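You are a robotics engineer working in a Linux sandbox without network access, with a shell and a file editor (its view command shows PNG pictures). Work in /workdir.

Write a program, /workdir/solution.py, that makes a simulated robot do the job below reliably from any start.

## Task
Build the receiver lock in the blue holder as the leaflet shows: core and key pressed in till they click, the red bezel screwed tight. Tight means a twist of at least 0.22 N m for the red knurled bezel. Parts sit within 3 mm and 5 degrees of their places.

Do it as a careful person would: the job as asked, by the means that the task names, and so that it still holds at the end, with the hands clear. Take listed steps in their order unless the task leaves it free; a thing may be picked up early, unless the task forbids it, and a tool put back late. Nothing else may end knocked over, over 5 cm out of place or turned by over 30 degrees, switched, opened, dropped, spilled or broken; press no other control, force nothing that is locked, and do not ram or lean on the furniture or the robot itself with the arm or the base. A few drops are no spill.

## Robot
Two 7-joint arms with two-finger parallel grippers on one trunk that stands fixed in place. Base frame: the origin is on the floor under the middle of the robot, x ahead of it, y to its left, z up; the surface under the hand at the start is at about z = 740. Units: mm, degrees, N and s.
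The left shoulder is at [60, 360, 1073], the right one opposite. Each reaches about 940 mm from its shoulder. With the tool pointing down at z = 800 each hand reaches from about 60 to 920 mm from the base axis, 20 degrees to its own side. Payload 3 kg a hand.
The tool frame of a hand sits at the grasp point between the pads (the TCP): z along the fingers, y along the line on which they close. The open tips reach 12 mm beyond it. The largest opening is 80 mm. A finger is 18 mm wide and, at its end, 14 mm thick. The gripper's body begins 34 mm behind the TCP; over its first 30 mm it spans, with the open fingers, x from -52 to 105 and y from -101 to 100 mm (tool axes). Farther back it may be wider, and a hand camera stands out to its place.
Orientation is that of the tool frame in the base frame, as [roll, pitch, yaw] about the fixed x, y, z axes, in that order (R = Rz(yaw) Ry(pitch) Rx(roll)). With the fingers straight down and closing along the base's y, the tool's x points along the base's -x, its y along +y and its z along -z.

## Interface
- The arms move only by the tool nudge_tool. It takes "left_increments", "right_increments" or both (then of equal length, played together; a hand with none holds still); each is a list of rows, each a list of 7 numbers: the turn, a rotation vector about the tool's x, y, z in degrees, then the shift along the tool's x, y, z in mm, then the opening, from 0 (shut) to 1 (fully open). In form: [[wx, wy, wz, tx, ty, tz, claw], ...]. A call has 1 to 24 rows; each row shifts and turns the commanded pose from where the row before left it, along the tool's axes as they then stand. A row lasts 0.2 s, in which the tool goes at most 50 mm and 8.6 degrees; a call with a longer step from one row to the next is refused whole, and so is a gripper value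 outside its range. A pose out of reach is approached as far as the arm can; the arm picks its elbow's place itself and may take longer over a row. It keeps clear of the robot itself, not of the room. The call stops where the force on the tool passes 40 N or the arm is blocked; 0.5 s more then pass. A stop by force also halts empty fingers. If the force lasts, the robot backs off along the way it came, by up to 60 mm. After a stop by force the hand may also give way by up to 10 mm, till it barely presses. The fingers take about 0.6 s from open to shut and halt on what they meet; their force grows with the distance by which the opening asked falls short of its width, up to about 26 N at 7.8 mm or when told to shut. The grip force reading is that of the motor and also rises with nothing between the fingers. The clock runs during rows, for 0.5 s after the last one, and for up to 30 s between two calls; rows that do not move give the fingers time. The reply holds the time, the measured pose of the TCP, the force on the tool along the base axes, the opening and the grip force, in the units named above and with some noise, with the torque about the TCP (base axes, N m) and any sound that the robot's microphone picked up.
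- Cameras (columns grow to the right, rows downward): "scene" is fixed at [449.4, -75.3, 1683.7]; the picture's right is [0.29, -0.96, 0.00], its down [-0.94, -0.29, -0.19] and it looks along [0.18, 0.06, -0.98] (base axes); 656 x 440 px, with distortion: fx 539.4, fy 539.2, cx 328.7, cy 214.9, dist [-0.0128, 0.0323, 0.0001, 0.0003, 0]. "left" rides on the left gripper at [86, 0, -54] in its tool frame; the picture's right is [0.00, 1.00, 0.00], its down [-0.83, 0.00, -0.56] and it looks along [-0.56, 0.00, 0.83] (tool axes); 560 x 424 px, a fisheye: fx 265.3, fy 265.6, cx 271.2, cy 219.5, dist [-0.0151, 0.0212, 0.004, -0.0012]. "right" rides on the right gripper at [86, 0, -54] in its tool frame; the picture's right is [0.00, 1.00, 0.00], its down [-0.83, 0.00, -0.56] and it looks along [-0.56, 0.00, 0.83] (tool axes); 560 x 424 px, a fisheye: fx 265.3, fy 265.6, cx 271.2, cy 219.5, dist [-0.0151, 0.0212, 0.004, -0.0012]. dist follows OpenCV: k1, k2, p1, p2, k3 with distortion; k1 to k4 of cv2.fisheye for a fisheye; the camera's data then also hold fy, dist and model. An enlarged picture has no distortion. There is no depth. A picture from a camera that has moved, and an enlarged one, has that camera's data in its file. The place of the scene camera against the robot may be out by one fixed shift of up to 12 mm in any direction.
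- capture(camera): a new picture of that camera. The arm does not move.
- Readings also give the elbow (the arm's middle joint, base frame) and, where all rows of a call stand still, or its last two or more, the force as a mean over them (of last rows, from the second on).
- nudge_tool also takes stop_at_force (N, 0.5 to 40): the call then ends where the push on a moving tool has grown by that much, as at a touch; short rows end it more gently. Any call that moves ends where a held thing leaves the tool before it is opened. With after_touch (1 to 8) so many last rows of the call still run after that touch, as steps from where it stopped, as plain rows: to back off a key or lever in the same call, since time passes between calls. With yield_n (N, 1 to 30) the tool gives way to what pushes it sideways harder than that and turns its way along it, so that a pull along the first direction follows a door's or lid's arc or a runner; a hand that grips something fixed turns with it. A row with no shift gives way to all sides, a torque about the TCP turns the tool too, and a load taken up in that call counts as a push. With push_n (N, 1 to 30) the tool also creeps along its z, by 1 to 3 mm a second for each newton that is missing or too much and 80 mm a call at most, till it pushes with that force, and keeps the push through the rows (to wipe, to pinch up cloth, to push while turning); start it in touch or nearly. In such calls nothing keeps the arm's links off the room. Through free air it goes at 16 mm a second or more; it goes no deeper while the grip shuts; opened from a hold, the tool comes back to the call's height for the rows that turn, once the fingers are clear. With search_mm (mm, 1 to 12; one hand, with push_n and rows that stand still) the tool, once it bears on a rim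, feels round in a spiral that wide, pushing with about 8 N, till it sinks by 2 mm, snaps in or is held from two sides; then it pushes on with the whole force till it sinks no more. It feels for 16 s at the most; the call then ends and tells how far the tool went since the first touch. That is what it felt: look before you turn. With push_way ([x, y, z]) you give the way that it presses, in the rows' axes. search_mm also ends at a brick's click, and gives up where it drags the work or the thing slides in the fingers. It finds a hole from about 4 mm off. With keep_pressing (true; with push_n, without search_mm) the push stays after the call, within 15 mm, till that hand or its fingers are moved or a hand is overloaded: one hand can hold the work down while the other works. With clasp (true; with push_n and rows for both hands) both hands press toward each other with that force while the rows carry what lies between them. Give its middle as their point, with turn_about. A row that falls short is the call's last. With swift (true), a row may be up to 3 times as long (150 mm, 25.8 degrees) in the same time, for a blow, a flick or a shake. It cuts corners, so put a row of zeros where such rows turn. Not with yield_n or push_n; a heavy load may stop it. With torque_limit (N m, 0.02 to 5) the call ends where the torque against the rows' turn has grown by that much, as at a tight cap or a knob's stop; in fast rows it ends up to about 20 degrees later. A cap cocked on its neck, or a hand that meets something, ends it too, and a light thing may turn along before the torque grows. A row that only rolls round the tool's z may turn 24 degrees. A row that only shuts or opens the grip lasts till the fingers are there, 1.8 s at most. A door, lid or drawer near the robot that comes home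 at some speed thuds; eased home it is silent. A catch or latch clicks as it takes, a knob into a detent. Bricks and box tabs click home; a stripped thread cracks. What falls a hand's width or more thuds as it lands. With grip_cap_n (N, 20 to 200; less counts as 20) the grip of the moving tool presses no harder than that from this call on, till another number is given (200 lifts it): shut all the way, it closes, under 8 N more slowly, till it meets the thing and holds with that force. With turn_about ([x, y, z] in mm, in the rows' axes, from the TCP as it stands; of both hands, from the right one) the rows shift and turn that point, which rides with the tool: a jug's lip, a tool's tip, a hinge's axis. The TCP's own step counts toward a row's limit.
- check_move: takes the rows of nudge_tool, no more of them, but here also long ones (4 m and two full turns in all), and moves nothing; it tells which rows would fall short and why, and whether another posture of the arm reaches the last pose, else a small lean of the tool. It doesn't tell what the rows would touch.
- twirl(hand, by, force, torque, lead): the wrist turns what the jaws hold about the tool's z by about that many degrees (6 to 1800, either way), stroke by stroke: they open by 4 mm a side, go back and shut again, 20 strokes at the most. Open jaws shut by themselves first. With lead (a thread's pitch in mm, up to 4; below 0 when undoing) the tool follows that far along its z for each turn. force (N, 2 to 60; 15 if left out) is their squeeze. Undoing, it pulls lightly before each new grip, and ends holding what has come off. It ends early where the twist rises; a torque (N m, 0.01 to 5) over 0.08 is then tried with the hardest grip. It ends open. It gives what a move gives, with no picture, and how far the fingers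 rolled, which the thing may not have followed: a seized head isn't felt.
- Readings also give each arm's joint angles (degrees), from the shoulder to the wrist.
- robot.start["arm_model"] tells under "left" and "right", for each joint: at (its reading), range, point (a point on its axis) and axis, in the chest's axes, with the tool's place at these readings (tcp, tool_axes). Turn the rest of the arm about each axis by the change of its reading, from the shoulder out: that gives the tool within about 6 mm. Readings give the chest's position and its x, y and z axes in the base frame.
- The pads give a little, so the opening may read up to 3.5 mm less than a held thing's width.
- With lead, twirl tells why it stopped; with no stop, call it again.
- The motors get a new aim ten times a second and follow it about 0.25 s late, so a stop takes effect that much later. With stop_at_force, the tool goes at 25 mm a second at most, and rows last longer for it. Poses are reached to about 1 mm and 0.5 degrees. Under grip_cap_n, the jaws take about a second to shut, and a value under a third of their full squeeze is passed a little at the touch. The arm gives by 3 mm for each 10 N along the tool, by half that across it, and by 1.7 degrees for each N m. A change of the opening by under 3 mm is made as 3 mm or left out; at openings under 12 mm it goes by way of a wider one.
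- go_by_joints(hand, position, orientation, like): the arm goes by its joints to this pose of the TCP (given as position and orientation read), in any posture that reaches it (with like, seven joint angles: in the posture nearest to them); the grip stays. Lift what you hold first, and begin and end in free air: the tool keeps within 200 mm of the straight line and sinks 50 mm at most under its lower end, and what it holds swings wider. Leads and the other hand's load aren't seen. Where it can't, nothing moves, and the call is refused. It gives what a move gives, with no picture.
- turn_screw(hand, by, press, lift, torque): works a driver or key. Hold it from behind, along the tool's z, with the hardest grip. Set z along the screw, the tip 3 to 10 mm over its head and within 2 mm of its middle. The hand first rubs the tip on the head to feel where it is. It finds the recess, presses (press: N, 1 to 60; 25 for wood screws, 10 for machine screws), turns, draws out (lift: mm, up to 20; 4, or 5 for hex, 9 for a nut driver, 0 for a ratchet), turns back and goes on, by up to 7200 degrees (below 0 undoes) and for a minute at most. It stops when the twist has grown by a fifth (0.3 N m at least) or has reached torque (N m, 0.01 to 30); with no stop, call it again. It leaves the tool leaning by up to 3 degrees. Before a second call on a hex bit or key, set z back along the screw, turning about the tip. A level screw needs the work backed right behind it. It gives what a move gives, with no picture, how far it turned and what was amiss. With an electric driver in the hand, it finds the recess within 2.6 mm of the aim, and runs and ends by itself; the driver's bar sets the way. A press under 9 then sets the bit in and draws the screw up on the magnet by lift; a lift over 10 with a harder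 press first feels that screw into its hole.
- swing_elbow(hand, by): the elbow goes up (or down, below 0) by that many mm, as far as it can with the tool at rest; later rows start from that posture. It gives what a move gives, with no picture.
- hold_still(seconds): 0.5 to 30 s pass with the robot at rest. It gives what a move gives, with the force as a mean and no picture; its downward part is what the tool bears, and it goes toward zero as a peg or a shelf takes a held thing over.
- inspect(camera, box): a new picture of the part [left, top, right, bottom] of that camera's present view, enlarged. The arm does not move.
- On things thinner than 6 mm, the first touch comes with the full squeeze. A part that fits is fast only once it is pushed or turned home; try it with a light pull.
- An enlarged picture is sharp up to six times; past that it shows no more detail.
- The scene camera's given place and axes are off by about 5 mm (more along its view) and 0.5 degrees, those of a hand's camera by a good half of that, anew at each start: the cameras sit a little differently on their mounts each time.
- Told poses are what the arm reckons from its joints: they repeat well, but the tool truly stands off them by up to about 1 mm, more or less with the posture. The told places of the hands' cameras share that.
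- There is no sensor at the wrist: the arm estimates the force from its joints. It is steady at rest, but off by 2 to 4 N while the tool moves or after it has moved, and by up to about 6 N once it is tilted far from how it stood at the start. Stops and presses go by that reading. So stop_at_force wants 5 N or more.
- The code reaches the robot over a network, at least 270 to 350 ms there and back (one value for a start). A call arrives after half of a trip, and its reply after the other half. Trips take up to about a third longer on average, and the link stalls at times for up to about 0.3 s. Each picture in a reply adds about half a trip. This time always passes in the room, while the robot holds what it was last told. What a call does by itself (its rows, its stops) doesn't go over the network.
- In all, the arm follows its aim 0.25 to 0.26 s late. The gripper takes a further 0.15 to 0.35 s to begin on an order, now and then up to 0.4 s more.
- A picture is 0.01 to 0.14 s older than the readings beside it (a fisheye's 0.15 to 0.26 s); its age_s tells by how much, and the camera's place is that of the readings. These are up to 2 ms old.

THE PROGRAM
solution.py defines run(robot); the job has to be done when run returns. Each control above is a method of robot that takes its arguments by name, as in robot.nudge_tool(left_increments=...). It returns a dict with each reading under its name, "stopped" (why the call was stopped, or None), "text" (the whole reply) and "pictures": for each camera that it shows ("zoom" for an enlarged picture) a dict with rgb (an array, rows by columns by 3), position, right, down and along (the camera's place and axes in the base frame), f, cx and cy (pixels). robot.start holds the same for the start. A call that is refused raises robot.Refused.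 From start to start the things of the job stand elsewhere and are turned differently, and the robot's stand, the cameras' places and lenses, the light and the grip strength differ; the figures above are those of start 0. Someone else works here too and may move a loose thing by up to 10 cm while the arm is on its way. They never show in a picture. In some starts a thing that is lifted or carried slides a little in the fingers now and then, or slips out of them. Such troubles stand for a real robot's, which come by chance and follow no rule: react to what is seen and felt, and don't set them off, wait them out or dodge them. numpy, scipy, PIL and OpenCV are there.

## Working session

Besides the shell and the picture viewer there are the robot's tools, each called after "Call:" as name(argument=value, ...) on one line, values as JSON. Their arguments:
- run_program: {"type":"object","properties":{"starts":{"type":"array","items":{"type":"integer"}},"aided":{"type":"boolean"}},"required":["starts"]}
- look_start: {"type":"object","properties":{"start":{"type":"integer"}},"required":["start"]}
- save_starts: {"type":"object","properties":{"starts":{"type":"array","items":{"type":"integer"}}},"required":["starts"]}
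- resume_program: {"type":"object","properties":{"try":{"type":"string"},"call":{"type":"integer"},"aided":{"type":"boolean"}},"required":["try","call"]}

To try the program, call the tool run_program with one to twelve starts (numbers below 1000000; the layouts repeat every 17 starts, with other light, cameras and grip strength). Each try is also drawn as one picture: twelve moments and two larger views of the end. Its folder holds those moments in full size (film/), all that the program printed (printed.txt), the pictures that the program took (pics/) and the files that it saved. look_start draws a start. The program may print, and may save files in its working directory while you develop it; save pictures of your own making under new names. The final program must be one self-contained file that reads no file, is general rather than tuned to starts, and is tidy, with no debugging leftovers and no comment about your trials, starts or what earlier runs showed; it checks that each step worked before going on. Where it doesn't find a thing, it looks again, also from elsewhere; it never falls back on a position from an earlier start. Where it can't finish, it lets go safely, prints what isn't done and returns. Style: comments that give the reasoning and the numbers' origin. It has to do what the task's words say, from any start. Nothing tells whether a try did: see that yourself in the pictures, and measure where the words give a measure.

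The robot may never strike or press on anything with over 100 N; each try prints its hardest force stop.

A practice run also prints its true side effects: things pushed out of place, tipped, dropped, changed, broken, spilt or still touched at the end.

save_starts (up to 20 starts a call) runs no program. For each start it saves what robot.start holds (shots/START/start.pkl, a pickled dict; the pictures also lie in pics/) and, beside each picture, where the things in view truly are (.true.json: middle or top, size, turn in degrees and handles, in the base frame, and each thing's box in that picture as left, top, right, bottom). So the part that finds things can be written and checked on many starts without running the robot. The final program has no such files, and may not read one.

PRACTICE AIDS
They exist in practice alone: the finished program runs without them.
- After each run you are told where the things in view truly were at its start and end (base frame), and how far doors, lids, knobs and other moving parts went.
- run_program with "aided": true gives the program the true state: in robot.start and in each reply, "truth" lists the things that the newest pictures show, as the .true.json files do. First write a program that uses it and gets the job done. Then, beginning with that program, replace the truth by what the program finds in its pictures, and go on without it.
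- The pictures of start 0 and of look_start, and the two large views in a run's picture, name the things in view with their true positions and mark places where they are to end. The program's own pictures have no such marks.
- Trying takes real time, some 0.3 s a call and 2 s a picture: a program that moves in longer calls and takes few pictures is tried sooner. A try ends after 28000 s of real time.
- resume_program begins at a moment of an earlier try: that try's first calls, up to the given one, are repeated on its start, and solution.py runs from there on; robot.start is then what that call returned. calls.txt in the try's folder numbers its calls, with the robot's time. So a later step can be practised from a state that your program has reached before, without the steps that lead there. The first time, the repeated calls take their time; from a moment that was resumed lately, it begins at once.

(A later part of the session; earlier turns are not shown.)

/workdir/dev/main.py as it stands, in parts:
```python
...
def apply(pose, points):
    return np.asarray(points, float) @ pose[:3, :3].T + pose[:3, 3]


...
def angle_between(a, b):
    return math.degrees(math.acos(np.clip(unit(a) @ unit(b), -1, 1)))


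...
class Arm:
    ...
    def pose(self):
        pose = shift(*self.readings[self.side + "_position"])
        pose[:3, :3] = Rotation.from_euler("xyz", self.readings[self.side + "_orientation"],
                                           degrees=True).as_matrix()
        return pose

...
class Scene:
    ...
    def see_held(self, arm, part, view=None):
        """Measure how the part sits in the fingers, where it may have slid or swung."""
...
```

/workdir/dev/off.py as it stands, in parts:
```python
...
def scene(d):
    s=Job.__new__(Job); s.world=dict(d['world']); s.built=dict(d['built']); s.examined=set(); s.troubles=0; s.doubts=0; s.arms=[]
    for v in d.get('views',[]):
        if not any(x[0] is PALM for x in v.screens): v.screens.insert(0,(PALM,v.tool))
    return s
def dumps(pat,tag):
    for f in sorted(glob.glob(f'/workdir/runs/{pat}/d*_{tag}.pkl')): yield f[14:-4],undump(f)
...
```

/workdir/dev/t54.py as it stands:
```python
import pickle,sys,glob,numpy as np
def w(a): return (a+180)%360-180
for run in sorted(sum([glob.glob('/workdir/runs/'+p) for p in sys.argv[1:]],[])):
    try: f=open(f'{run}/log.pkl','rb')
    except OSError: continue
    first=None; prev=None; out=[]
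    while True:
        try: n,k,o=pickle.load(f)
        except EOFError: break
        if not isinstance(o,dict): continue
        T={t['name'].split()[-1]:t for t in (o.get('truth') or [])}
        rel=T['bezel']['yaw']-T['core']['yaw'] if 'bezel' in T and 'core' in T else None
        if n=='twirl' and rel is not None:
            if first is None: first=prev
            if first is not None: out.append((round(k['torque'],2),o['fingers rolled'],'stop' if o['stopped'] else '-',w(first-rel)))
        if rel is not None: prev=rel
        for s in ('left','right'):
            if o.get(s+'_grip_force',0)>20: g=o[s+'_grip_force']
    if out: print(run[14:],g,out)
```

```bash
cd /workdir; python3 dev/t54.py '039_*'; for s in 94 95 96 97 98 99; do echo == $s $(grep -oE "set down [a-z]+" runs/039_start$s/out.txt | sort | uniq -c | awk '{printf "%s:%s ",$4,$1}'); grep -E "keyway|straightened|TROUBLE|^[a-z]+: |crack|built" runs/039_start$s/out.txt | sed -E "s/\[\('holder.*//" | cut -c1-170; done
```

```text
039_start94 41.2 [(0.15, 700.0, '-', -19.0), (0.15, 347.0, 'stop', 7.0), (0.62, 55.0, '-', 45.0), (0.33, 5.0, 'stop', 52.0)]
039_start95 35.3 [(0.15, 700.0, '-', -22.0), (0.15, 374.0, 'stop', 8.0), (0.62, 24.0, 'stop', 34.0)]
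039_start96 26.1 [(0.15, 700.0, '-', -23.0), (0.15, 390.0, 'stop', 29.0), (0.62, 127.0, '-', 63.0), (0.33, 1.0, 'stop', 64.0)]
039_start97 32.9 [(0.15, 700.0, '-', -27.0), (0.15, 368.0, 'stop', -1.0), (0.62, 20.0, 'stop', 31.0)]
039_start98 41.4 [(0.15, 700.0, '-', -28.0), (0.15, 368.0, 'stop', -1.0), (0.62, 55.0, '-', 50.0), (0.33, 1.0, 'stop', 55.0)]
039_start99 29.6 [(0.15, 700.0, '-', -28.0), (0.15, 385.0, 'stop', 6.0), (0.62, 87.0, '-', 57.0), (0.33, 1.0, 'stop', 63.0)]
== 94 core:1
core: stopped in row 5 (left hand): the held thing left the tool; the commanded pose is now the measured one
[ 665] TROUBLE [([642.0, 263.0, 758.0], 80, 61.0)]
[1133] keyway 0.46 -0.08 
[1395] keyway 0.62 -5.37 
[1417] straightened -6.37 34.8 [0.1 0.3 0.4]
[1425] keyway 0.63 -0.08 
The lock is built.
== 95 bezel:1 core:1
[1224] keyway 0.45 1.15 
[1474] keyway 0.67 -4.52 
[1495] straightened -5.52 35.2 [ 1.1 -1.1  1.3]
[1503] keyway 0.63 -2.46 
[1527] straightened -3.46 35.2 [ 0.4 -1.8  2.1]
[1536] keyway 0.64 -1.47 
[1556] straightened -2.47 35.0 [ 0.5 -0.3  1.6]
[1564] keyway 0.65 1.41 
key: the key has slid
[1589] TROUBLE [([695.0, -80.0, 902.0], 1, -49.0)]
key: the key has slid
[1619] TROUBLE [([697.0, -81.0, 865.0], 15, 133.0)]
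The lock is built.
== 96 barrel:1 boot:1 core:1 plunger:1
[1208] keyway 0.41 -1.14 
[1501] keyway 0.61 -5.92 
[1523] straightened -6.92 35.3 [-0.7  0.9  0.3]
[1531] keyway 0.63 -1.1 
[1550] straightened -2.1 35.0 [ 0.5 -1.1  0.1]
[1558] keyway 0.62 -0.79 
key: the key has slid
[1628] TROUBLE [([747.0, -222.0, 865.0], 1, -50.0)]
key: the key didn't go in
[1769] TROUBLE [([741.0, -219.0, 878.0], 19, 131.0)]
key: the key has slid
[1803] TROUBLE [([751.0, -226.0, 866.0], 21, -50.0)]
The lock is built.
== 97
pin: the pin has slid
[ 475] TROUBLE [([650.0, -161.0, 823.0], 93, 51.0)]
core: the core isn't where it was
[ 779] TROUBLE [([649.0, 140.0, 757.0], 81, 96.0)]
[1149] keyway 0.54 3.84 
[1373] keyway 0.67 -3.48 
[1394] straightened -4.48 35.3 [ 1.2 -0.6  1.2]
[1403] keyway 0.65 -0.63 
The lock is built.
== 98 boot:1 plunger:1
pin: the pin has slid
[ 411] TROUBLE [([634.0, -141.0, 822.0], 93, -1.0)]
core: the core isn't as it was
[ 729] TROUBLE [([644.0, 104.0, 757.0], 81, 150.0)]
core: the core isn't where it was
[ 751] TROUBLE [([644.0, 104.0, 757.0], 81, 150.0)]
boot: the boot isn't where it was
[ 991] TROUBLE [([603.0, 250.0, 762.0], 0, 49.0)]
[1269] keyway 0.51 0.59 
[1527] keyway 0.58 -7.1 
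[1548] straightened -8.1 34.9 [-3.1 -0.9 -1.9]
[1556] keyway 0.59 0.04 
key: stopped (right hand): the held thing left the tool; the commanded pose is now the measured one
[1601] TROUBLE [([704.0, -61.0, 743.0], 90, -136.0)]
The lock is built.
== 99 barrel:1 bezel:1 boot:1 core:1 plunger:1
boot: stopped in row 7 (right hand): the held thing left the tool; the commanded pose is now the measured one
[1068] TROUBLE [([531.0, 1.0, 781.0], 0, -16.0)]
[1268] keyway 0.54 -0.06 
[1540] keyway 0.62 -6.74 
[1561] straightened -7.74 35.0 [ 1.7  0.6 -1.2]
[1570] keyway 0.6 -4.22 
[1593] straightened -5.22 35.0 [ 1.3  1.1 -1.7]
[1602] keyway 0.63 -4.29 
[1624] straightened -5.29 34.8 [ 1.3  1.6 -0.2]
[1633] keyway 0.62 -4.2 
[1658] straightened -5.2 34.5 [ 0.8  1.2 -0.2]
[1667] keyway 0.62 -4.01 
[1690] straightened -5.01 34.5 [0.4 1.5 0.7]
[1698] keyway 0.61 -4.12 
[1720] straightened -5.12 34.8 [-0.3  1.1 -0.2]
[1729] keyway 0.62 -3.12 
The lock is built.
```

```bash
cd /workdir; sed -n '/===== key/,$p' runs/039_start96/out.txt | grep -vE "swung|holder last" | cut -c1-210 | head -90; echo; sed -n '/===== boot/,/===== bezel/p' runs/039_start98/out.txt | grep -vE "swung" | cut -c1-170 | head -24
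```

```text
[1558] ===== key 1096.5
[1558] SAVED key calls 464
[1568] truly [([652.0, 30.0, 775.0], 4, -90.0)]
[1569] near board 0.73 1020.2 [-0.55 -0.14 -0.45]
[1573] examined key 0.5 [651.26  29.12 774.68] [0.06 0.   1.  ]
    s099_examine c469
    s100_examine c469
[1573] advance [255.07 -91.65 -57.48] 3.78
[1573] pick key right 0.2 15.8 [ 0.  0. 47.] [ 0.  0. -1.]
[1583] aim 0.69 0.67 97.13 [0.32 2.37 0.12] [ 3.39 -0.    0.14]
    s101_aim c473
[1586] aim 0.65 0.74 97.08 [-0.09 -0.17  0.28] [0.42 0.19 0.18]
    s102_aim c476
[1591] at grip [-0.42  0.3  -0.4 ] [ 0.  -0.3  0.4]
[1593] closed 0 5.9 25.8 [-0.3 -0.7 -0.1]
[1598] held 0.77 0.64 [ 1.03  0.07 -1.67] [-0.12  1.53  0.09] 5.9 25.5
    s103_held c484
[1598] seating 0.16 1.61
[1606] held 0.57 0.57 [-0.07 -0.01  0.19] [0.05 0.99 0.2 ] 5.9 26.1
    s104_held c487
[1607] holder 0.52 2037.43 [-1.66  0.45  0.73] [ 0.57 -0.21  0.03]
[1608] lock 0.46 [-0.71  0.39 -0.32] [ 0.22  0.33 -0.3 ]
    s105_target c487
[1625] held 0.58 0.64 [ 0.22 -0.07 -0.14] [ 0.19  0.34 -0.24] 5.9 26.6
[1625] SLID [-3.62 -0.2  -0.37] [  0.47 -15.08   0.09]
    s106_held c491
key: the key has slid
[1628] TROUBLE [([747.0, -222.0, 865.0], 1, -50.0)]
[1635] held 0.66 0.65 [ 0.16  0.09 -0.02] [-0.18  0.31 -0.07] 5.9 26.1
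    s107_held c494
[1635] seating 0.65 12.19
[1644] held 0.63 0.64 [ 0.15 -0.05  0.17] [-0.05  0.98  0.03] 5.9 26.4
    s108_held c496
[1645] holder 0.5 1786.58 [ 1.85 -1.77 -0.38] [ 0.3  -0.42 -0.04]
[1646] lock 0.42 [ 0.12 -0.6  -0.1 ] [-0.54 -0.15  1.81]
    s109_target c496
[1661] held 0.64 0.67 [-0.18  0.05 -0.27] [ 0.   -1.5  -0.05] 5.9 25.7
    s110_held c500
[1663] holder 0.58 3388.72 [-0.5   0.58 -0.18] [ 0.26 -0.26  0.17]
[1665] lock 0.51 [-0.17 -0.37 -0.09] [-0.27  0.08  1.12]
    s111_target c500
[1688] lined up [-0.11 -0.43  1.49] [ 0.14  0.   -0.16] [-0.6  0.5 -0.2]
[1695] call nudge_tool right 1183.9 None stopped in row 7 (right hand): the force on the tool changed by as much as was asked; the commanded pose now l
[1702] call nudge_tool right 1186.0 None stopped in row 6 (right hand): the force on the tool changed by as much as was asked; the commanded pose now l
[1702] lowered 4 [ 0.29  0.16 21.98] [ 0.5 -0.2 -0.4]
[1761] SEARCHED [-3.01  0.96 17.48] [2.5 0.3 4.1] , -0.8, 81.7, 12.8, 61.7, 50.4]
right_elbow: [335.9, -316.1, 1241.9]
right joints allow a turn about the tool's z of: [80.0, -290.0]
the right tool went since the first touch: [-3.1, 0.7, -4.4]
chest position: [0.0, -0.0, 1073.1]
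chest axes: [[1.0, 0.0, 0.0001], [0.0, 1.0, 0.0], [-0.0001, 0.0, 1.0]]
key: the key didn't go in
[1769] TROUBLE [([741.0, -219.0, 878.0], 19, 131.0)]
[1771] held 0.64 0.67 [ 0.25  0.12 -0.3 ] [-0.27 -0.11 -0.05] 5.9 26.1
    s112_held c509
[1771] seating 0.64 12.83
[1781] held 0.65 0.67 [-0.63 -0.04 -0.1 ] [ 0.22 -2.02 -0.15] 5.9 26.3
    s113_held c512
[1783] holder 0.51 1885.82 [-1.31  1.1   0.24] [-0.1  -0.2  -0.04]
[1783] lock 0.42 [-0.55 -0.01 -0.19] [0.03 0.36 0.28]
    s114_target c512
[1800] held 0.67 0.73 [ 0.08  0.06 -0.02] [-0.16  0.18 -0.09] 5.9 26.0
[1800] SLID [4.28 0.06 0.53] [-0.13 18.75 -0.25]
    s115_held c516
key: the key has slid
[1803] TROUBLE [([751.0, -226.0, 866.0], 21, -50.0)]
[1805] held 0.72 0.66 [ 0.14  0.01 -0.07] [-0.   -0.16 -0.03] 5.9 26.0
    s116_held c518
[1805] seating 0.55 3.75
[1812] held 0.64 0.58 [ 0.41 -0.13 -0.07] [0.23 1.34 0.42] 5.9 25.8
    s117_held c520
[1813] holder 0.53 2028.98 [-0.02 -0.6   0.53] [0.09 0.27 0.05]
[1814] lock 0.46 [ 0.17  0.22 -0.28] [-0.04 -0.18  0.08]
    s118_target c520
[1830] held 0.68 0.69 [ 0.11 -0.02 -0.13] [ 0.04 -0.66 -0.1 ] 5.9 26.1
    s119_held c524
[1832] holder 0.6 3558.26 [-0.14  0.25  0.44] [0.24 0.23 0.01]
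[1834] lock 0.53 [ 0.24 -0.11 -0.15] [-0.07 -0.11  0.25]
    s120_target c524
[1859] lined up [-0.25 -0.19  1.34] [-0.39 -0.02 -0.35] [ 0.2  0.1 -0.4]
[1873] lowered 4 [0.34 0.02 5.54] [-0.4 -0.5  3.2]
[1873] press 856.5 [-0.4 -0.5  3.2] 0
[1878] press 856.0 [ 0.5 -0.6  3.6] 0
[1883] press 853.7 [-0.6  0.   2.7] 0
[1888] call nudge_tool right 1252.9 snap None
[1888] press 852.5 [-0.6  0.   2.9] 1
[1893] press 851.9 [-1.4 -0.3  4.9] 1
[1899] press 851.9 [ 0.5 -0.2  5.9] 1
[1905] press 851.9 [-1.  -0.5  9.2] 1
[1905] pressed [ 0.64 -0.18  0.94] [-1.  -0.5  9.2]

[ 973] ===== boot 659.6
[ 973] SAVED boot calls 299
[ 982] truly [([603.0, 250.0, 762.0], 0, 49.0)]
[ 982] near board 0.63 175.29 [ 0.17 -1.37  3.78]
[ 988] examined boot 0.39 [603.12 249.97 762.51] [-0.04 -0.03  1.  ]
    s069_examine c304
    s070_examine c304
boot: the boot isn't where it was
[ 991] TROUBLE [([603.0, 250.0, 762.0], 0, 49.0)]
[1014] fixtures (0.55, [922.0, -6.0], -88) (0.54, [660.0, 148.0], -85)
[1021] fixtures holder 0.39 10160.83 [ 664.31 -142.1 ] -178.72
[1022] hint boot 0.32
[1022] hint bezel 0.6
[1023] hint key 0.48
[1024] found boot 0.39 0.39
[1024] at boot [603.13 247.01 759.98] [0.   0.01 1.  ]
[1024] at bezel [588.11 121.79 757.27] [0.01 0.03 1.  ]
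[1024] at key [603.4   65.94 774.23] [0.05 0.04 1.  ]
[1036] truly [([603.0, 250.0, 762.0], 0, 49.0)]
[1037] near board 0.6 378.25 [ 1.11  2.02 -0.62]
[1041] examined boot 0.48 [603.74 249.57 761.84] [-0.01  0.01  1.  ]
    s071_examine c323
    s072_examine c323
[1041] advance [ 109.79 -392.84  -34.15] 0.57
```

```bash
cd /workdir; python3 - <<'E'
import cv2,numpy as np
fs=['s103_held','s104_held','s106_held','s107_held','s110_held','s115_held']
ims=[cv2.resize(cv2.imread(f'runs/039_start96/{f}.jpg'),(520,520)) for f in fs]
cv2.imwrite('tmp/k.png',np.vstack([np.hstack(ims[:3]),np.hstack(ims[3:])]))
E
grep -B1 -A3 "SLID" runs/0{27,28,36,38,39}_start*/out.txt | grep -E "SLID|TROUBLE" | cut -c6-150; sed -n '/===== key/,$p' runs/039_start95/out.txt | grep -E "held|SLID|seating|TROUB" | cut -c1-150
```

```text
027_start51/out.txt:[ 296] SLID [-0.12  0.01  0.11] [-0.    0.24  0.31]
028_start53/out.txt:[ 377] SLID [ 0.39 -0.06  0.72] [-0.    1.03  0.31]
028_start53/out.txt:[1073] SLID [0.2  0.02 7.36] [0.07 1.21 0.02]
028_start57/out.txt:[ 940] SLID [-0.26  0.3  -1.54] [-1.13  2.63  0.66]
028_start60/out.txt:[ 307] SLID [-0.07  0.12  4.18] [-0.65  0.12 -5.59]
028_start60/out.txt-[ 309] TROUBLE [([601.0, -80.0, 840.0], 1, 21.0)]
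028_start61/out.txt:[1188] SLID [-1.23  0.03 10.35] [-0.24  1.65  0.12]
028_start61/out.txt-[1189] TROUBLE [([694.0, -80.0, 872.0], 2, 130.0)]
028_start61/out.txt:[1235] SLID [ 0.66  0.07 10.88] [ 0.18 -0.01  3.16]
028_start61/out.txt-[1236] TROUBLE [([694.0, -79.0, 821.0], 0, -111.0)]
028_start61/out.txt:[1538] SLID [ 0.38  0.14 21.24] [-0.35 -4.77  1.46]
028_start64/out.txt:[ 855] SLID [0.05 0.03 3.07] [ 0.65  0.14 -0.  ]
036_start82/out.txt:[1137] SLID [0.41 0.02 6.33] [ 0.01 -0.47  0.  ]
036_start85/out.txt:[ 399] SLID [ 0.51 -0.02  0.61] [0.   1.16 0.11]
036_start86/out.txt:[ 768] SLID [3.21 0.05 0.32] [-0.55 -0.63  0.05]
038_start90/out.txt:[1849] SLID [-0.09  0.03  1.57] [0.3  0.27 0.  ]
039_start94/out.txt:[ 402] SLID [ 0.31 -0.11  0.35] [ 0.    0.09 -0.04]
039_start94/out.txt:[ 795] SLID [ 2.3  -0.9   0.58] [ 0.48 -0.02 -3.54]
039_start95/out.txt:[1588] SLID [-3.8   0.06 -0.73] [ -0.73 -14.15   0.55]
039_start95/out.txt-[1589] TROUBLE [([695.0, -80.0, 902.0], 1, -49.0)]
039_start95/out.txt:[1616] SLID [ 4.51 -0.08  0.32] [-0.02 14.11  0.14]
039_start95/out.txt-[1619] TROUBLE [([697.0, -81.0, 865.0], 15, 133.0)]
039_start96/out.txt:[ 811] SLID [-1.82 -0.32 -0.7 ] [0.26 0.09 1.37]
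039_start96/out.txt:[1007] SLID [ 0.01 -0.02  5.54] [-0.07 -0.13 -0.  ]
039_start96/out.txt:[1625] SLID [-3.62 -0.2  -0.37] [  0.47 -15.08   0.09]
039_start96/out.txt-[1628] TROUBLE [([747.0, -222.0, 865.0], 1, -50.0)]
039_start96/out.txt:[1800] SLID [4.28 0.06 0.53] [-0.13 18.75 -0.25]
039_start96/out.txt-[1803] TROUBLE [([751.0, -226.0, 866.0], 21, -50.0)]
039_start97/out.txt:[ 473] SLID [ 2.56 -0.05  0.33] [-0.   -2.83  0.18]
039_start97/out.txt-[ 475] TROUBLE [([650.0, -161.0, 823.0], 93, 51.0)]
039_start99/out.txt:[ 388] SLID [ 0.21 -0.03  0.9 ] [-0.    0.87  0.15]
039_start99/out.txt:[1004] SLID [ 0.08 -0.01  6.34] [0.12 0.8  0.04]
[1583] held 0.7 0.56 [ 1.52 -0.25 -0.72] [ 0.89 -2.16 -1.48] 5.3 35.2
    s098_held c456
[1583] seating 0.15 2.13
[1588] held 0.46 0.53 [ 0.02 -0.01 -0.02] [-0.55  0.12  0.89] 5.3 34.7
[1588] SLID [-3.8   0.06 -0.73] [ -0.73 -14.15   0.55]
    s099_held c458
[1589] TROUBLE [([695.0, -80.0, 902.0], 1, -49.0)]
[1591] held 0.58 0.55 [ 0.14 -0.05 -0.07] [-0.01  0.23  0.31] 5.3 34.7
    s100_held c460
[1591] seating 1.21 15.97
[1599] held 0.51 0.53 [-0.19 -0.09  0.12] [-0.31 -0.1   0.78] 5.3 34.5
    s101_held c462
[1616] held 0.58 0.71 [ 0.38 -0.03 -0.23] [-0.13 -0.03  0.23] 5.3 35.4
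[1616] SLID [ 4.51 -0.08  0.32] [-0.02 14.11  0.14]
    s103_held c466
[1619] TROUBLE [([697.0, -81.0, 865.0], 15, 133.0)]
[1625] held 0.45 0.48 [-0.49  0.04  0.22] [ 0.03 -0.03 -0.15] 5.3 34.6
    s104_held c469
[1625] seating 0.33 1.99
[1628] held 0.42 0.46 [ 0.16 -0.05  0.1 ] [ 0.21  1.08 -0.02] 5.3 35.0
    s105_held c471
[1646] held 0.51 0.49 [ 0.06  0.04 -0.13] [-0.16 -0.55  0.1 ] 5.3 35.2
    s107_held c475
```

View /workdir/tmp/k.png

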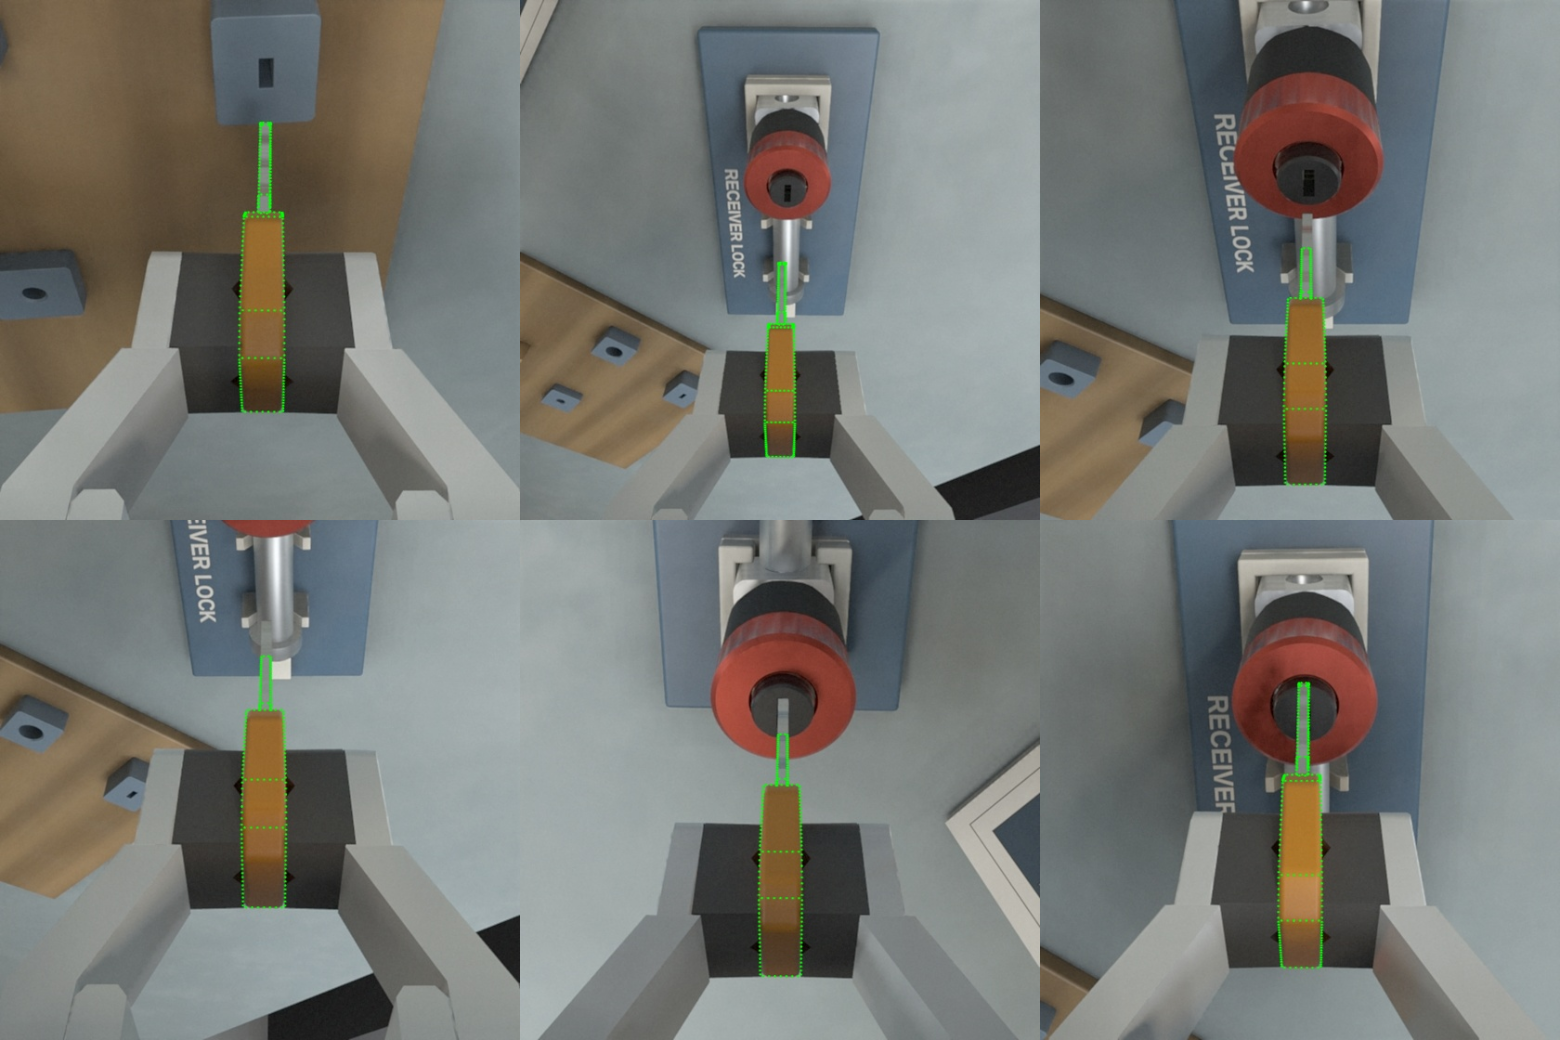

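```bash
cd /workdir/dev; cat > t57.py <<'E'
from off import *
import re
class A: is_gripping=True; opening=0; side='x'; readings={'x_grip_force':0}
calls=[]
real=main.best_fit
def spy(*a,**k):
    f=real(*a,**k); calls.append(f); return f
main.best_fit=spy
for pat in sys.argv[2:]:
  for n,d in dumps(pat,'held'):
    if sys.argv[1]=='key' and d['part'].name!='key': continue
    if sys.argv[1]=='slid':
        txt=open('/workdir/runs/'+n.split('/')[0]+'/out.txt').read()
        if d['part'].name=='key' or not re.search(r'SLID.*\n(.*ROLLED.*\n)?    s%03d_held'%(d['shot']+1),txt): continue
    j=scene(d); a=A(); a.held=(d['part'].shape,d['old']); calls.clear(); v=d['views'][0]
    try: j.see_held(a,d['part'],v)
    except Trouble: pass
    f,s=calls[:2]; rot=angle_between(f.pose[:3,2],s.pose[:3,2]); dd=np.linalg.norm(apply(f.pose,d['part'].shape.middle)-apply(s.pose,d['part'].shape.middle))
    if (rot>4 or dd>2) and s.share>f.share-0.03: print(n,d['part'].name,'fit %.2f %.0f slid %.2f %.0f ratio %.2f rot %.0f move %.1f'%(f.share,f.length,s.share,s.length,s.length/f.length,rot,dd),flush=True)
E
(timeout 500 python3 t57.py key '039_*' '038_*' '036_*' > /tmp/a.txt & timeout 500 python3 t57.py slid '039_*' '038_*' '036_*' '028_*' '026_*' > /tmp/b.txt; timeout 300 python3 t57.py key '028_*' '032_*' >> /tmp/b.txt; wait); cat /tmp/a.txt; echo; cat /tmp/b.txt
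```

```text
039_start94/d101_held key fit 0.48 119 slid 0.48 76 ratio 0.64 rot 28 move 8.0
039_start95/d107_held key fit 0.46 131 slid 0.53 99 ratio 0.76 rot 14 move 3.9
039_start95/d109_held key fit 0.50 100 slid 0.53 136 ratio 1.36 rot 15 move 4.1
039_start95/d111_held key fit 0.58 101 slid 0.71 129 ratio 1.28 rot 14 move 4.1
039_start95/d112_held key fit 0.46 135 slid 0.48 105 ratio 0.78 rot 11 move 3.4
039_start95/d113_held key fit 0.42 136 slid 0.46 103 ratio 0.75 rot 13 move 3.9
039_start95/d115_held key fit 0.51 135 slid 0.49 154 ratio 1.14 rot 21 move 7.0
039_start96/d108_held key fit 0.57 144 slid 0.56 150 ratio 1.04 rot 8 move 2.9
039_start96/d110_held key fit 0.57 144 slid 0.64 101 ratio 0.70 rot 15 move 3.9
039_start96/d111_held key fit 0.65 101 slid 0.64 124 ratio 1.23 rot 15 move 3.7
039_start96/d112_held key fit 0.63 102 slid 0.64 124 ratio 1.21 rot 13 move 3.4
039_start96/d114_held key fit 0.64 101 slid 0.67 123 ratio 1.22 rot 14 move 3.7
039_start96/d116_held key fit 0.63 101 slid 0.67 145 ratio 1.44 rot 16 move 4.0
039_start96/d117_held key fit 0.65 109 slid 0.67 145 ratio 1.32 rot 18 move 4.5
039_start96/d119_held key fit 0.67 107 slid 0.73 145 ratio 1.36 rot 19 move 4.2
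039_start96/d123_held key fit 0.68 125 slid 0.69 111 ratio 0.89 rot 10 move 2.2
039_start97/d101_held key fit 0.75 167 slid 0.75 154 ratio 0.92 rot 4 move 0.7
039_start97/d102_held key fit 0.57 166 slid 0.59 120 ratio 0.72 rot 24 move 6.1
039_start98/d118_held key fit 0.58 106 slid 0.61 95 ratio 0.89 rot 11 move 2.8
039_start98/d120_held key fit 0.69 108 slid 0.72 98 ratio 0.91 rot 11 move 2.5
039_start99/d123_held key fit 0.78 158 slid 0.75 155 ratio 0.98 rot 5 move 1.6
038_start88/d099_held key fit 0.56 111 slid 0.54 155 ratio 1.40 rot 23 move 8.2
038_start91/d113_held key fit 0.55 134 slid 0.58 103 ratio 0.77 rot 15 move 3.8
038_start93/d107_held key fit 0.59 118 slid 0.61 93 ratio 0.79 rot 15 move 3.9
036_start83/d108_held key fit 0.56 119 slid 0.55 108 ratio 0.91 rot 1 move 2.4
036_start85/d093_held key fit 0.55 130 slid 0.54 118 ratio 0.90 rot 4 move 1.9
036_start85/d095_held key fit 0.45 133 slid 0.44 102 ratio 0.77 rot 13 move 4.0
036_start87/d114_held key fit 0.48 126 slid 0.48 104 ratio 0.83 rot 15 move 3.6

039_start96/d057_held core fit 0.50 255 slid 0.57 277 ratio 1.09 rot 4 move 1.2
039_start97/d022_held pin fit 0.26 272 slid 0.44 276 ratio 1.01 rot 2 move 3.7
039_start99/d074_held boot fit 0.06 444 slid 0.23 435 ratio 0.98 rot 1 move 5.5
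036_start82/d081_held boot fit 0.22 482 slid 0.55 476 ratio 0.99 rot 1 move 3.4
036_start86/d052_held core fit 0.31 245 slid 0.56 247 ratio 1.01 rot 6 move 3.8
028_start53/d080_held boot fit 0.07 487 slid 0.33 473 ratio 0.97 rot 1 move 7.8
028_start61/d091_held bezel fit 0.12 239 slid 0.67 273 ratio 1.14 rot 1 move 9.7
028_start61/d097_held bezel fit 0.23 169 slid 0.75 237 ratio 1.41 rot 4 move 12.9
026_start37/d077_held core fit 0.33 178 slid 0.59 174 ratio 0.97 rot 5 move 1.0
026_start48/d087_held boot fit 0.08 457 slid 0.36 453 ratio 0.99 rot 1 move 4.3
028_start53/d112_held key fit 0.43 147 slid 0.44 112 ratio 0.76 rot 11 move 2.5
028_start54/d090_held key fit 0.61 114 slid 0.63 93 ratio 0.82 rot 15 move 4.1
028_start60/d094_held key fit 0.51 115 slid 0.51 94 ratio 0.82 rot 13 move 3.6
028_start60/d096_held key fit 0.51 119 slid 0.49 93 ratio 0.78 rot 13 move 4.2
028_start61/d106_held key fit 0.16 99 slid 0.56 98 ratio 0.99 rot 9 move 20.1
028_start64/d105_held key fit 0.54 120 slid 0.56 109 ratio 0.91 rot 4 move 1.9
032_start1/d013_held key fit 0.61 79 slid 0.59 93 ratio 1.17 rot 1 move 3.0
032_start1/d017_held key fit 0.67 107 slid 0.69 151 ratio 1.42 rot 3 move 15.5
032_start1/d023_held key fit 0.54 82 slid 0.60 80 ratio 0.97 rot 1 move 3.7
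032_start2/d013_held key fit 0.18 107 slid 0.58 109 ratio 1.02 rot 3 move 15.9
032_start3/d015_held key fit 0.60 84 slid 0.62 84 ratio 1.00 rot 1 move 2.6
032_start3/d024_held key fit 0.56 82 slid 0.57 73 ratio 0.88 rot 1 move 3.3
032_start3/d035_held key fit 0.54 156 slid 0.52 160 ratio 1.02 rot 1 move 3.6
032_start4/d028_held key fit 0.65 92 slid 0.70 92 ratio 1.01 rot 1 move 3.0
032_start4/d031_held key fit 0.72 119 slid 0.71 139 ratio 1.17 rot 3 move 2.1
032_start4/d038_held key fit 0.65 89 slid 0.65 90 ratio 1.01 rot 1 move 3.6
```

```bash
cd /workdir; ls dev; grep -n "slid.share" dev/p*.py; grep -n "33 - arm.squeeze" dev/p*.py; grep -n "stuck" dev/p*.py
```

```text
__pycache__
build.py
e1.py
e10.py
e2.py
e3.py
e4.py
e5.py
e6.py
e7.py
e8.py
e9.py
ed.py
exp.py
faults.py
faults2.py
final_025.py
final_033.py
go.py
lib0.py
main.py
meas.py
models_dev.py
mont.py
off.py
p1_geometry.py
p2_models.py
p3_vision.py
p4_search.py
p5_arm.py
p6_grips.py
p7_scene.py
p8_job.py
p9_dev.py
parts_dev.py
r14.sh
rec.py
s.py
strip.py
stub.py
sv.py
t1.py
t10.py
t11.py
t12.py
t13.py
t14.py
t15.py
t16.py
t17.py
t18.py
t19.py
t2.py
t20.py
t21.py
t22.py
t23.py
t24.py
t25.py
t26.py
t27.py
t28.py
t29.py
t3.py
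t30.py
t31.py
t32.py
t33.py
t34.py
t35.py
t36.py
t37.py
t38.py
t39.py
t4.py
t40.py
t41.py
t42.py
t43.py
t44.py
t45.py
t46.py
t47.py
t48.py
t49.py
t5.py
t50.py
t51.py
t52.py
t53.py
t54.py
t55.py
t56.py
t57.py
t6.py
t7.py
t8.py
t9.py
v.sh
x1.py
x2.py
x3.py
x4.py
x5.py
x6.py
x7.py
x8.py
x9.py
dev/p7_scene.py:306:        log("held", fit.share, slid.share, apply(inverse(view.tool) @ fit.pose, shape.middle) - apply(old, shape.middle), turn_of(inverse(view.tool) @ fit.pose @ inverse(old)), arm.opening, arm.readings[arm.side + "_grip_force"])
dev/p7_scene.py:307:        if slid.share > fit.share + 0.05:
dev/p8_job.py:356:            if reaches(TIGHT + 0.4, round(55 + 10 * max(0, 33 - arm.squeeze))) \
dev/p2_models.py:134:        could be stuck on (guided), and is let down to unless the fingers forbid it (lowest).
dev/p8_job.py:267:        stuck = max(stop + 2, part.guided)
dev/p8_job.py:268:        if height() > stuck and part.name not in ("pin", "boot"):
dev/p8_job.py:271:        if height() > stuck:
```

```bash
cd /workdir; sed -n 270,335p dev/p7_scene.py; echo ------; sed -n 325,440p dev/p8_job.py
```

```text
            fit.pose = fit.pose @ about(shape.middle, turn(X, 180))
        self.world[part.name] = (shape, fit.pose)
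        self.examined.add(part.name)

    def see_again(self, part, views):
        """The pose of a loose part, as pictures taken on the way to it show it."""
        shape, pose = self.world[part.name]
        options = dict(trust=(3, 2.5), slip=0.2, screens=self.things("table", part.name))
        fit = best_fit(shape, around(pose, views[-1].pose, 2.5), views, 2, **options)
        fit = best_roll(shape, fit, views, **options)
        last = fit_shape(shape, slipped(fit), views[-1:], 0.5, **options)
        log("aim", fit.share, last.share, last.length, apply(fit.pose, shape.middle) - apply(pose, shape.middle), turn_of(fit.pose @ inverse(pose)))
        shot(views[-1], [(shape, fit.pose)], "aim")
        if last.share < (0.2 if shape is PIN else 0.3):
            raise Trouble(f"the {part.name} isn't as it was")
        self.world[part.name] = (shape, slipped(fit))
        return slipped(fit)

    def see_held(self, arm, part, view=None):
        """Measure how the part sits in the fingers, where it may have slid or swung."""
        shape, old = arm.held
        view = view or arm.photograph(apply(arm.pose @ old, shape.middle), shape.radius + 12)
        dump("held", self, views=[view], part=part, old=old, opening=arm.opening)
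        if not shape.period:  # round parts are kept square to the pads
            old = old @ turn(Z, heading(old[1, :3]) - 90)
        down = unit(-view.tool[2, :3] * [1, 0, 1])
        slides = [shift(*(way * down)) for way in range(4, 30, 4)]
        trust = (1.5, 6, 6), (1.5, 0.3, 2)  # the pads leave it free only along their faces
        if shape is BOOT:  # squeezed, it looks smaller, which a free fit would take for farther
            trust = 1, 0.1 + 2 * np.abs(down)
        else:
            slides += [shift(x=x) for x in (-8, -4, 4, 8)] + [shift(z=-4), shift(z=4)]
            slides += [turn(Y, swing) for swing in (-36, -24, -12, 12, 24, 36)]
        options = dict(slip=0.05, trust=trust, axes=view.tool[:3, :3])
        fit, slid = (best_fit(shape, [view.tool @ slide @ old for slide in starts], [view], 2.5,
                              **options) for starts in ([np.eye(4)], slides))
        log("held", fit.share, slid.share, apply(inverse(view.tool) @ fit.pose, shape.middle) - apply(old, shape.middle), turn_of(inverse(view.tool) @ fit.pose @ inverse(old)), arm.opening, arm.readings[arm.side + "_grip_force"])
        if slid.share > fit.share + 0.05:
            fit = slid
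            log("SLID", apply(inverse(view.tool) @ fit.pose, shape.middle) - apply(old, shape.middle), turn_of(inverse(view.tool) @ fit.pose @ inverse(old)))
        fit = best_roll(shape, fit, [view], **options)  # a pad on a lug may have turned it
        shot(view, [(shape, fit.pose)], "held")
        if not arm.is_gripping or fit.share < (0.17 if shape in (PIN, BOOT) else 0.25):
            raise Trouble(f"the {part.name} doesn't show in the fingers")
        arm.held = (part.shape, inverse(view.tool) @ fit.pose)
------
        arm.move(shift(*(-5 * way)) @ arm.pose)
        arm.withdraw(60)
        arm.set_opening(FULL_OPENING)

    def reach_for_bezel(self, part):
        """Bring open fingers around the bezel where it sits on the lock; returns the arm."""
        axis = self.home(part)
        height = (inverse(axis) @ self.world["bezel"][1])[2, 3] + part.hold[0]
        arm, start = self.stand_over([axis @ grip_pose(height, part.hold[1], roll, 0)
                                      for roll in range(0, 360, 20)], 46)
        arm.sneak(start, Z, 20)
        view = arm.photograph(axis[:3, 3], 45)
        self.see_lock([view])
        arm.sneak(self.home(part) @ inverse(axis) @ start, Z, 13, 8, 3.5, 0)
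        return arm

    def tighten(self, part):
        """Screw the bezel down its thread, which has a pitch of 2 mm, till it is tight."""
        arm = self.reach_for_bezel(part)

        def reaches(torque, by, force=60):
            reply = arm.call("twirl", hand=arm.side, by=by, force=force, torque=torque, lead=2)
            log("twirl", torque, reply["fingers rolled"], reply["strokes"], arm.force, arm.opening)
            return "torque asked" in (reply["stopped"] or "")

        # It runs freely for three turns; then the twist grows by 0.004 N m a degree. From rest, the
        # arm may read it 0.2 N m too high, so the margin is made by angle: 55 degrees more bring
        # about 0.35 N m. Fingers that are weaker than 33 N slip on the way and get more of it.
        # The lower torques then confirm that the bezel holds against what the task asks.
        if any(reaches(0.7 * TIGHT, 700, 20) for _ in range(3)):
            arm.set_opening(0)
            if reaches(TIGHT + 0.4, round(55 + 10 * max(0, 33 - arm.squeeze))) \
                    or any(reaches(margin * TIGHT, 15) for margin in (1.5, 1.25, 1.05)):
                self.fast.add(part.name)
        arm.let_go()

    def straighten(self, part):
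        """Turn the core back if it stands askew; returns whether that was called for.

        Tightening takes barrel and core to the end of their lugs' play, 7 degrees in all. Core and
        tight bezel turn back as one, so the thread stays tight. They take the shell along through
        its own play, to 1 degree from the holder's heading, which is therefore the aim.
        """
        askew = wrap(heading(self.built["core"][:3, 0]) - 1, 180)
        if abs(askew) < 2 or len(self.askews) == 6:
            return False
        # Where the pads slipped before, go up to 5 degrees farther, which is still within the play.
        extra = min(2.5 * sum(abs(askew - earlier) < 1.5 for earlier in self.askews), 5)
        self.askews.append(askew)
        arm = self.reach_for_bezel(part)
        arm.set_opening(0)
        arm.move(arm.pose @ turn(Z, askew + math.copysign(extra, askew)), within=1)  # z points down
        log("straightened", askew, arm.opening, arm.force)
        self.built["core"] = self.built["core"] @ turn(Z, -askew)
        arm.let_go()
        return True

    def advance(self, part):
        """Whether the part, as it was just seen, is home; if not, do what it needs next."""
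        pose = self.world[part.name][1]
        off = inverse(self.home(part)) @ pose
        height = off[2, 3]
        log("advance", off[:3, 3], angle_between(off[:3, 2], Z))
        in_line = math.hypot(*off[:2, 3]) < 3.5 and angle_between(off[:3, 2], Z) < 5 and height > -9
        # Heights are seen to about 1 mm, the plunger's in its bore less well. A barrel whose lugs
        # have missed their notches stands 4 mm too high, a bezel on top of its thread 3.4 mm.
        leeway = {"pin": 2, "plunger": 9, "barrel": 2, "bezel": 2}.get(part.name, 3)
        loose = part.name in ("core", "bezel", "key") and part.name not in self.fast
        if in_line and height < leeway and not loose:
            roll = heading(off[:3, 0]) if part.shape.period else 0
            self.put_in(part, self.home(part) @ turn(Z, roll))
            return not (part.name == "bezel" and self.straighten(part))
        self.examined.discard(part.name)
        self.fast.discard(part.name)
        if in_line and part.name == "pin" and height < PIN_STROKE + 12:
            self.put_in(part, pose)
            self.push_pin(height)
        elif in_line and part.name == "bezel" and height < 6.5:
            self.put_in(part, pose)
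            self.tighten(part)
        else:  # it is still loose, or it is taken out to be put in anew
            self.pick_up(part)
        return False

    # -- the whole

    def vary(self):
        """See to it that the next try isn't the same as the last."""
        self.troubles += 1
        for arm in self.arms:
            arm.whim = 0.35 * turn(Z, 137.5 * self.troubles)[:3, 0]

    def recover(self, part):
        """Get clear after a trouble, and note what has left the fingers."""
        self.vary()
        for arm in sorted(self.arms, key=lambda arm: bool(arm.held)):
            if arm.held and not arm.is_gripping:
                if math.dist((arm.pose @ arm.held[1])[:2, 3], self.seat(part)[:2, 3]) < 10:
                    self.put_in(part, self.seat(part))  # it may have fallen into its place
                arm.held = None
            if arm.room(arm.pose)[0] < 12:
                arm.feel(arm.pose @ shift(z=-40), 20, stride=5)

    def build(self, part):
        """Take the steps that the part's state calls for till it is built in, or give up."""
        limit, stale = self.troubles + 14, "holder" not in self.world
        for arm in self.arms:
            arm.whim = 0 * X
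        for _ in range(80):
            carrier = next((arm for arm in self.arms if arm.held), None)
            try:
                for arm in self.arms:
                    if arm.mount is MOUNT:
                        arm.calibrate()
                if stale or not (carrier or part.name in self.world):
                    self.survey(part)
```

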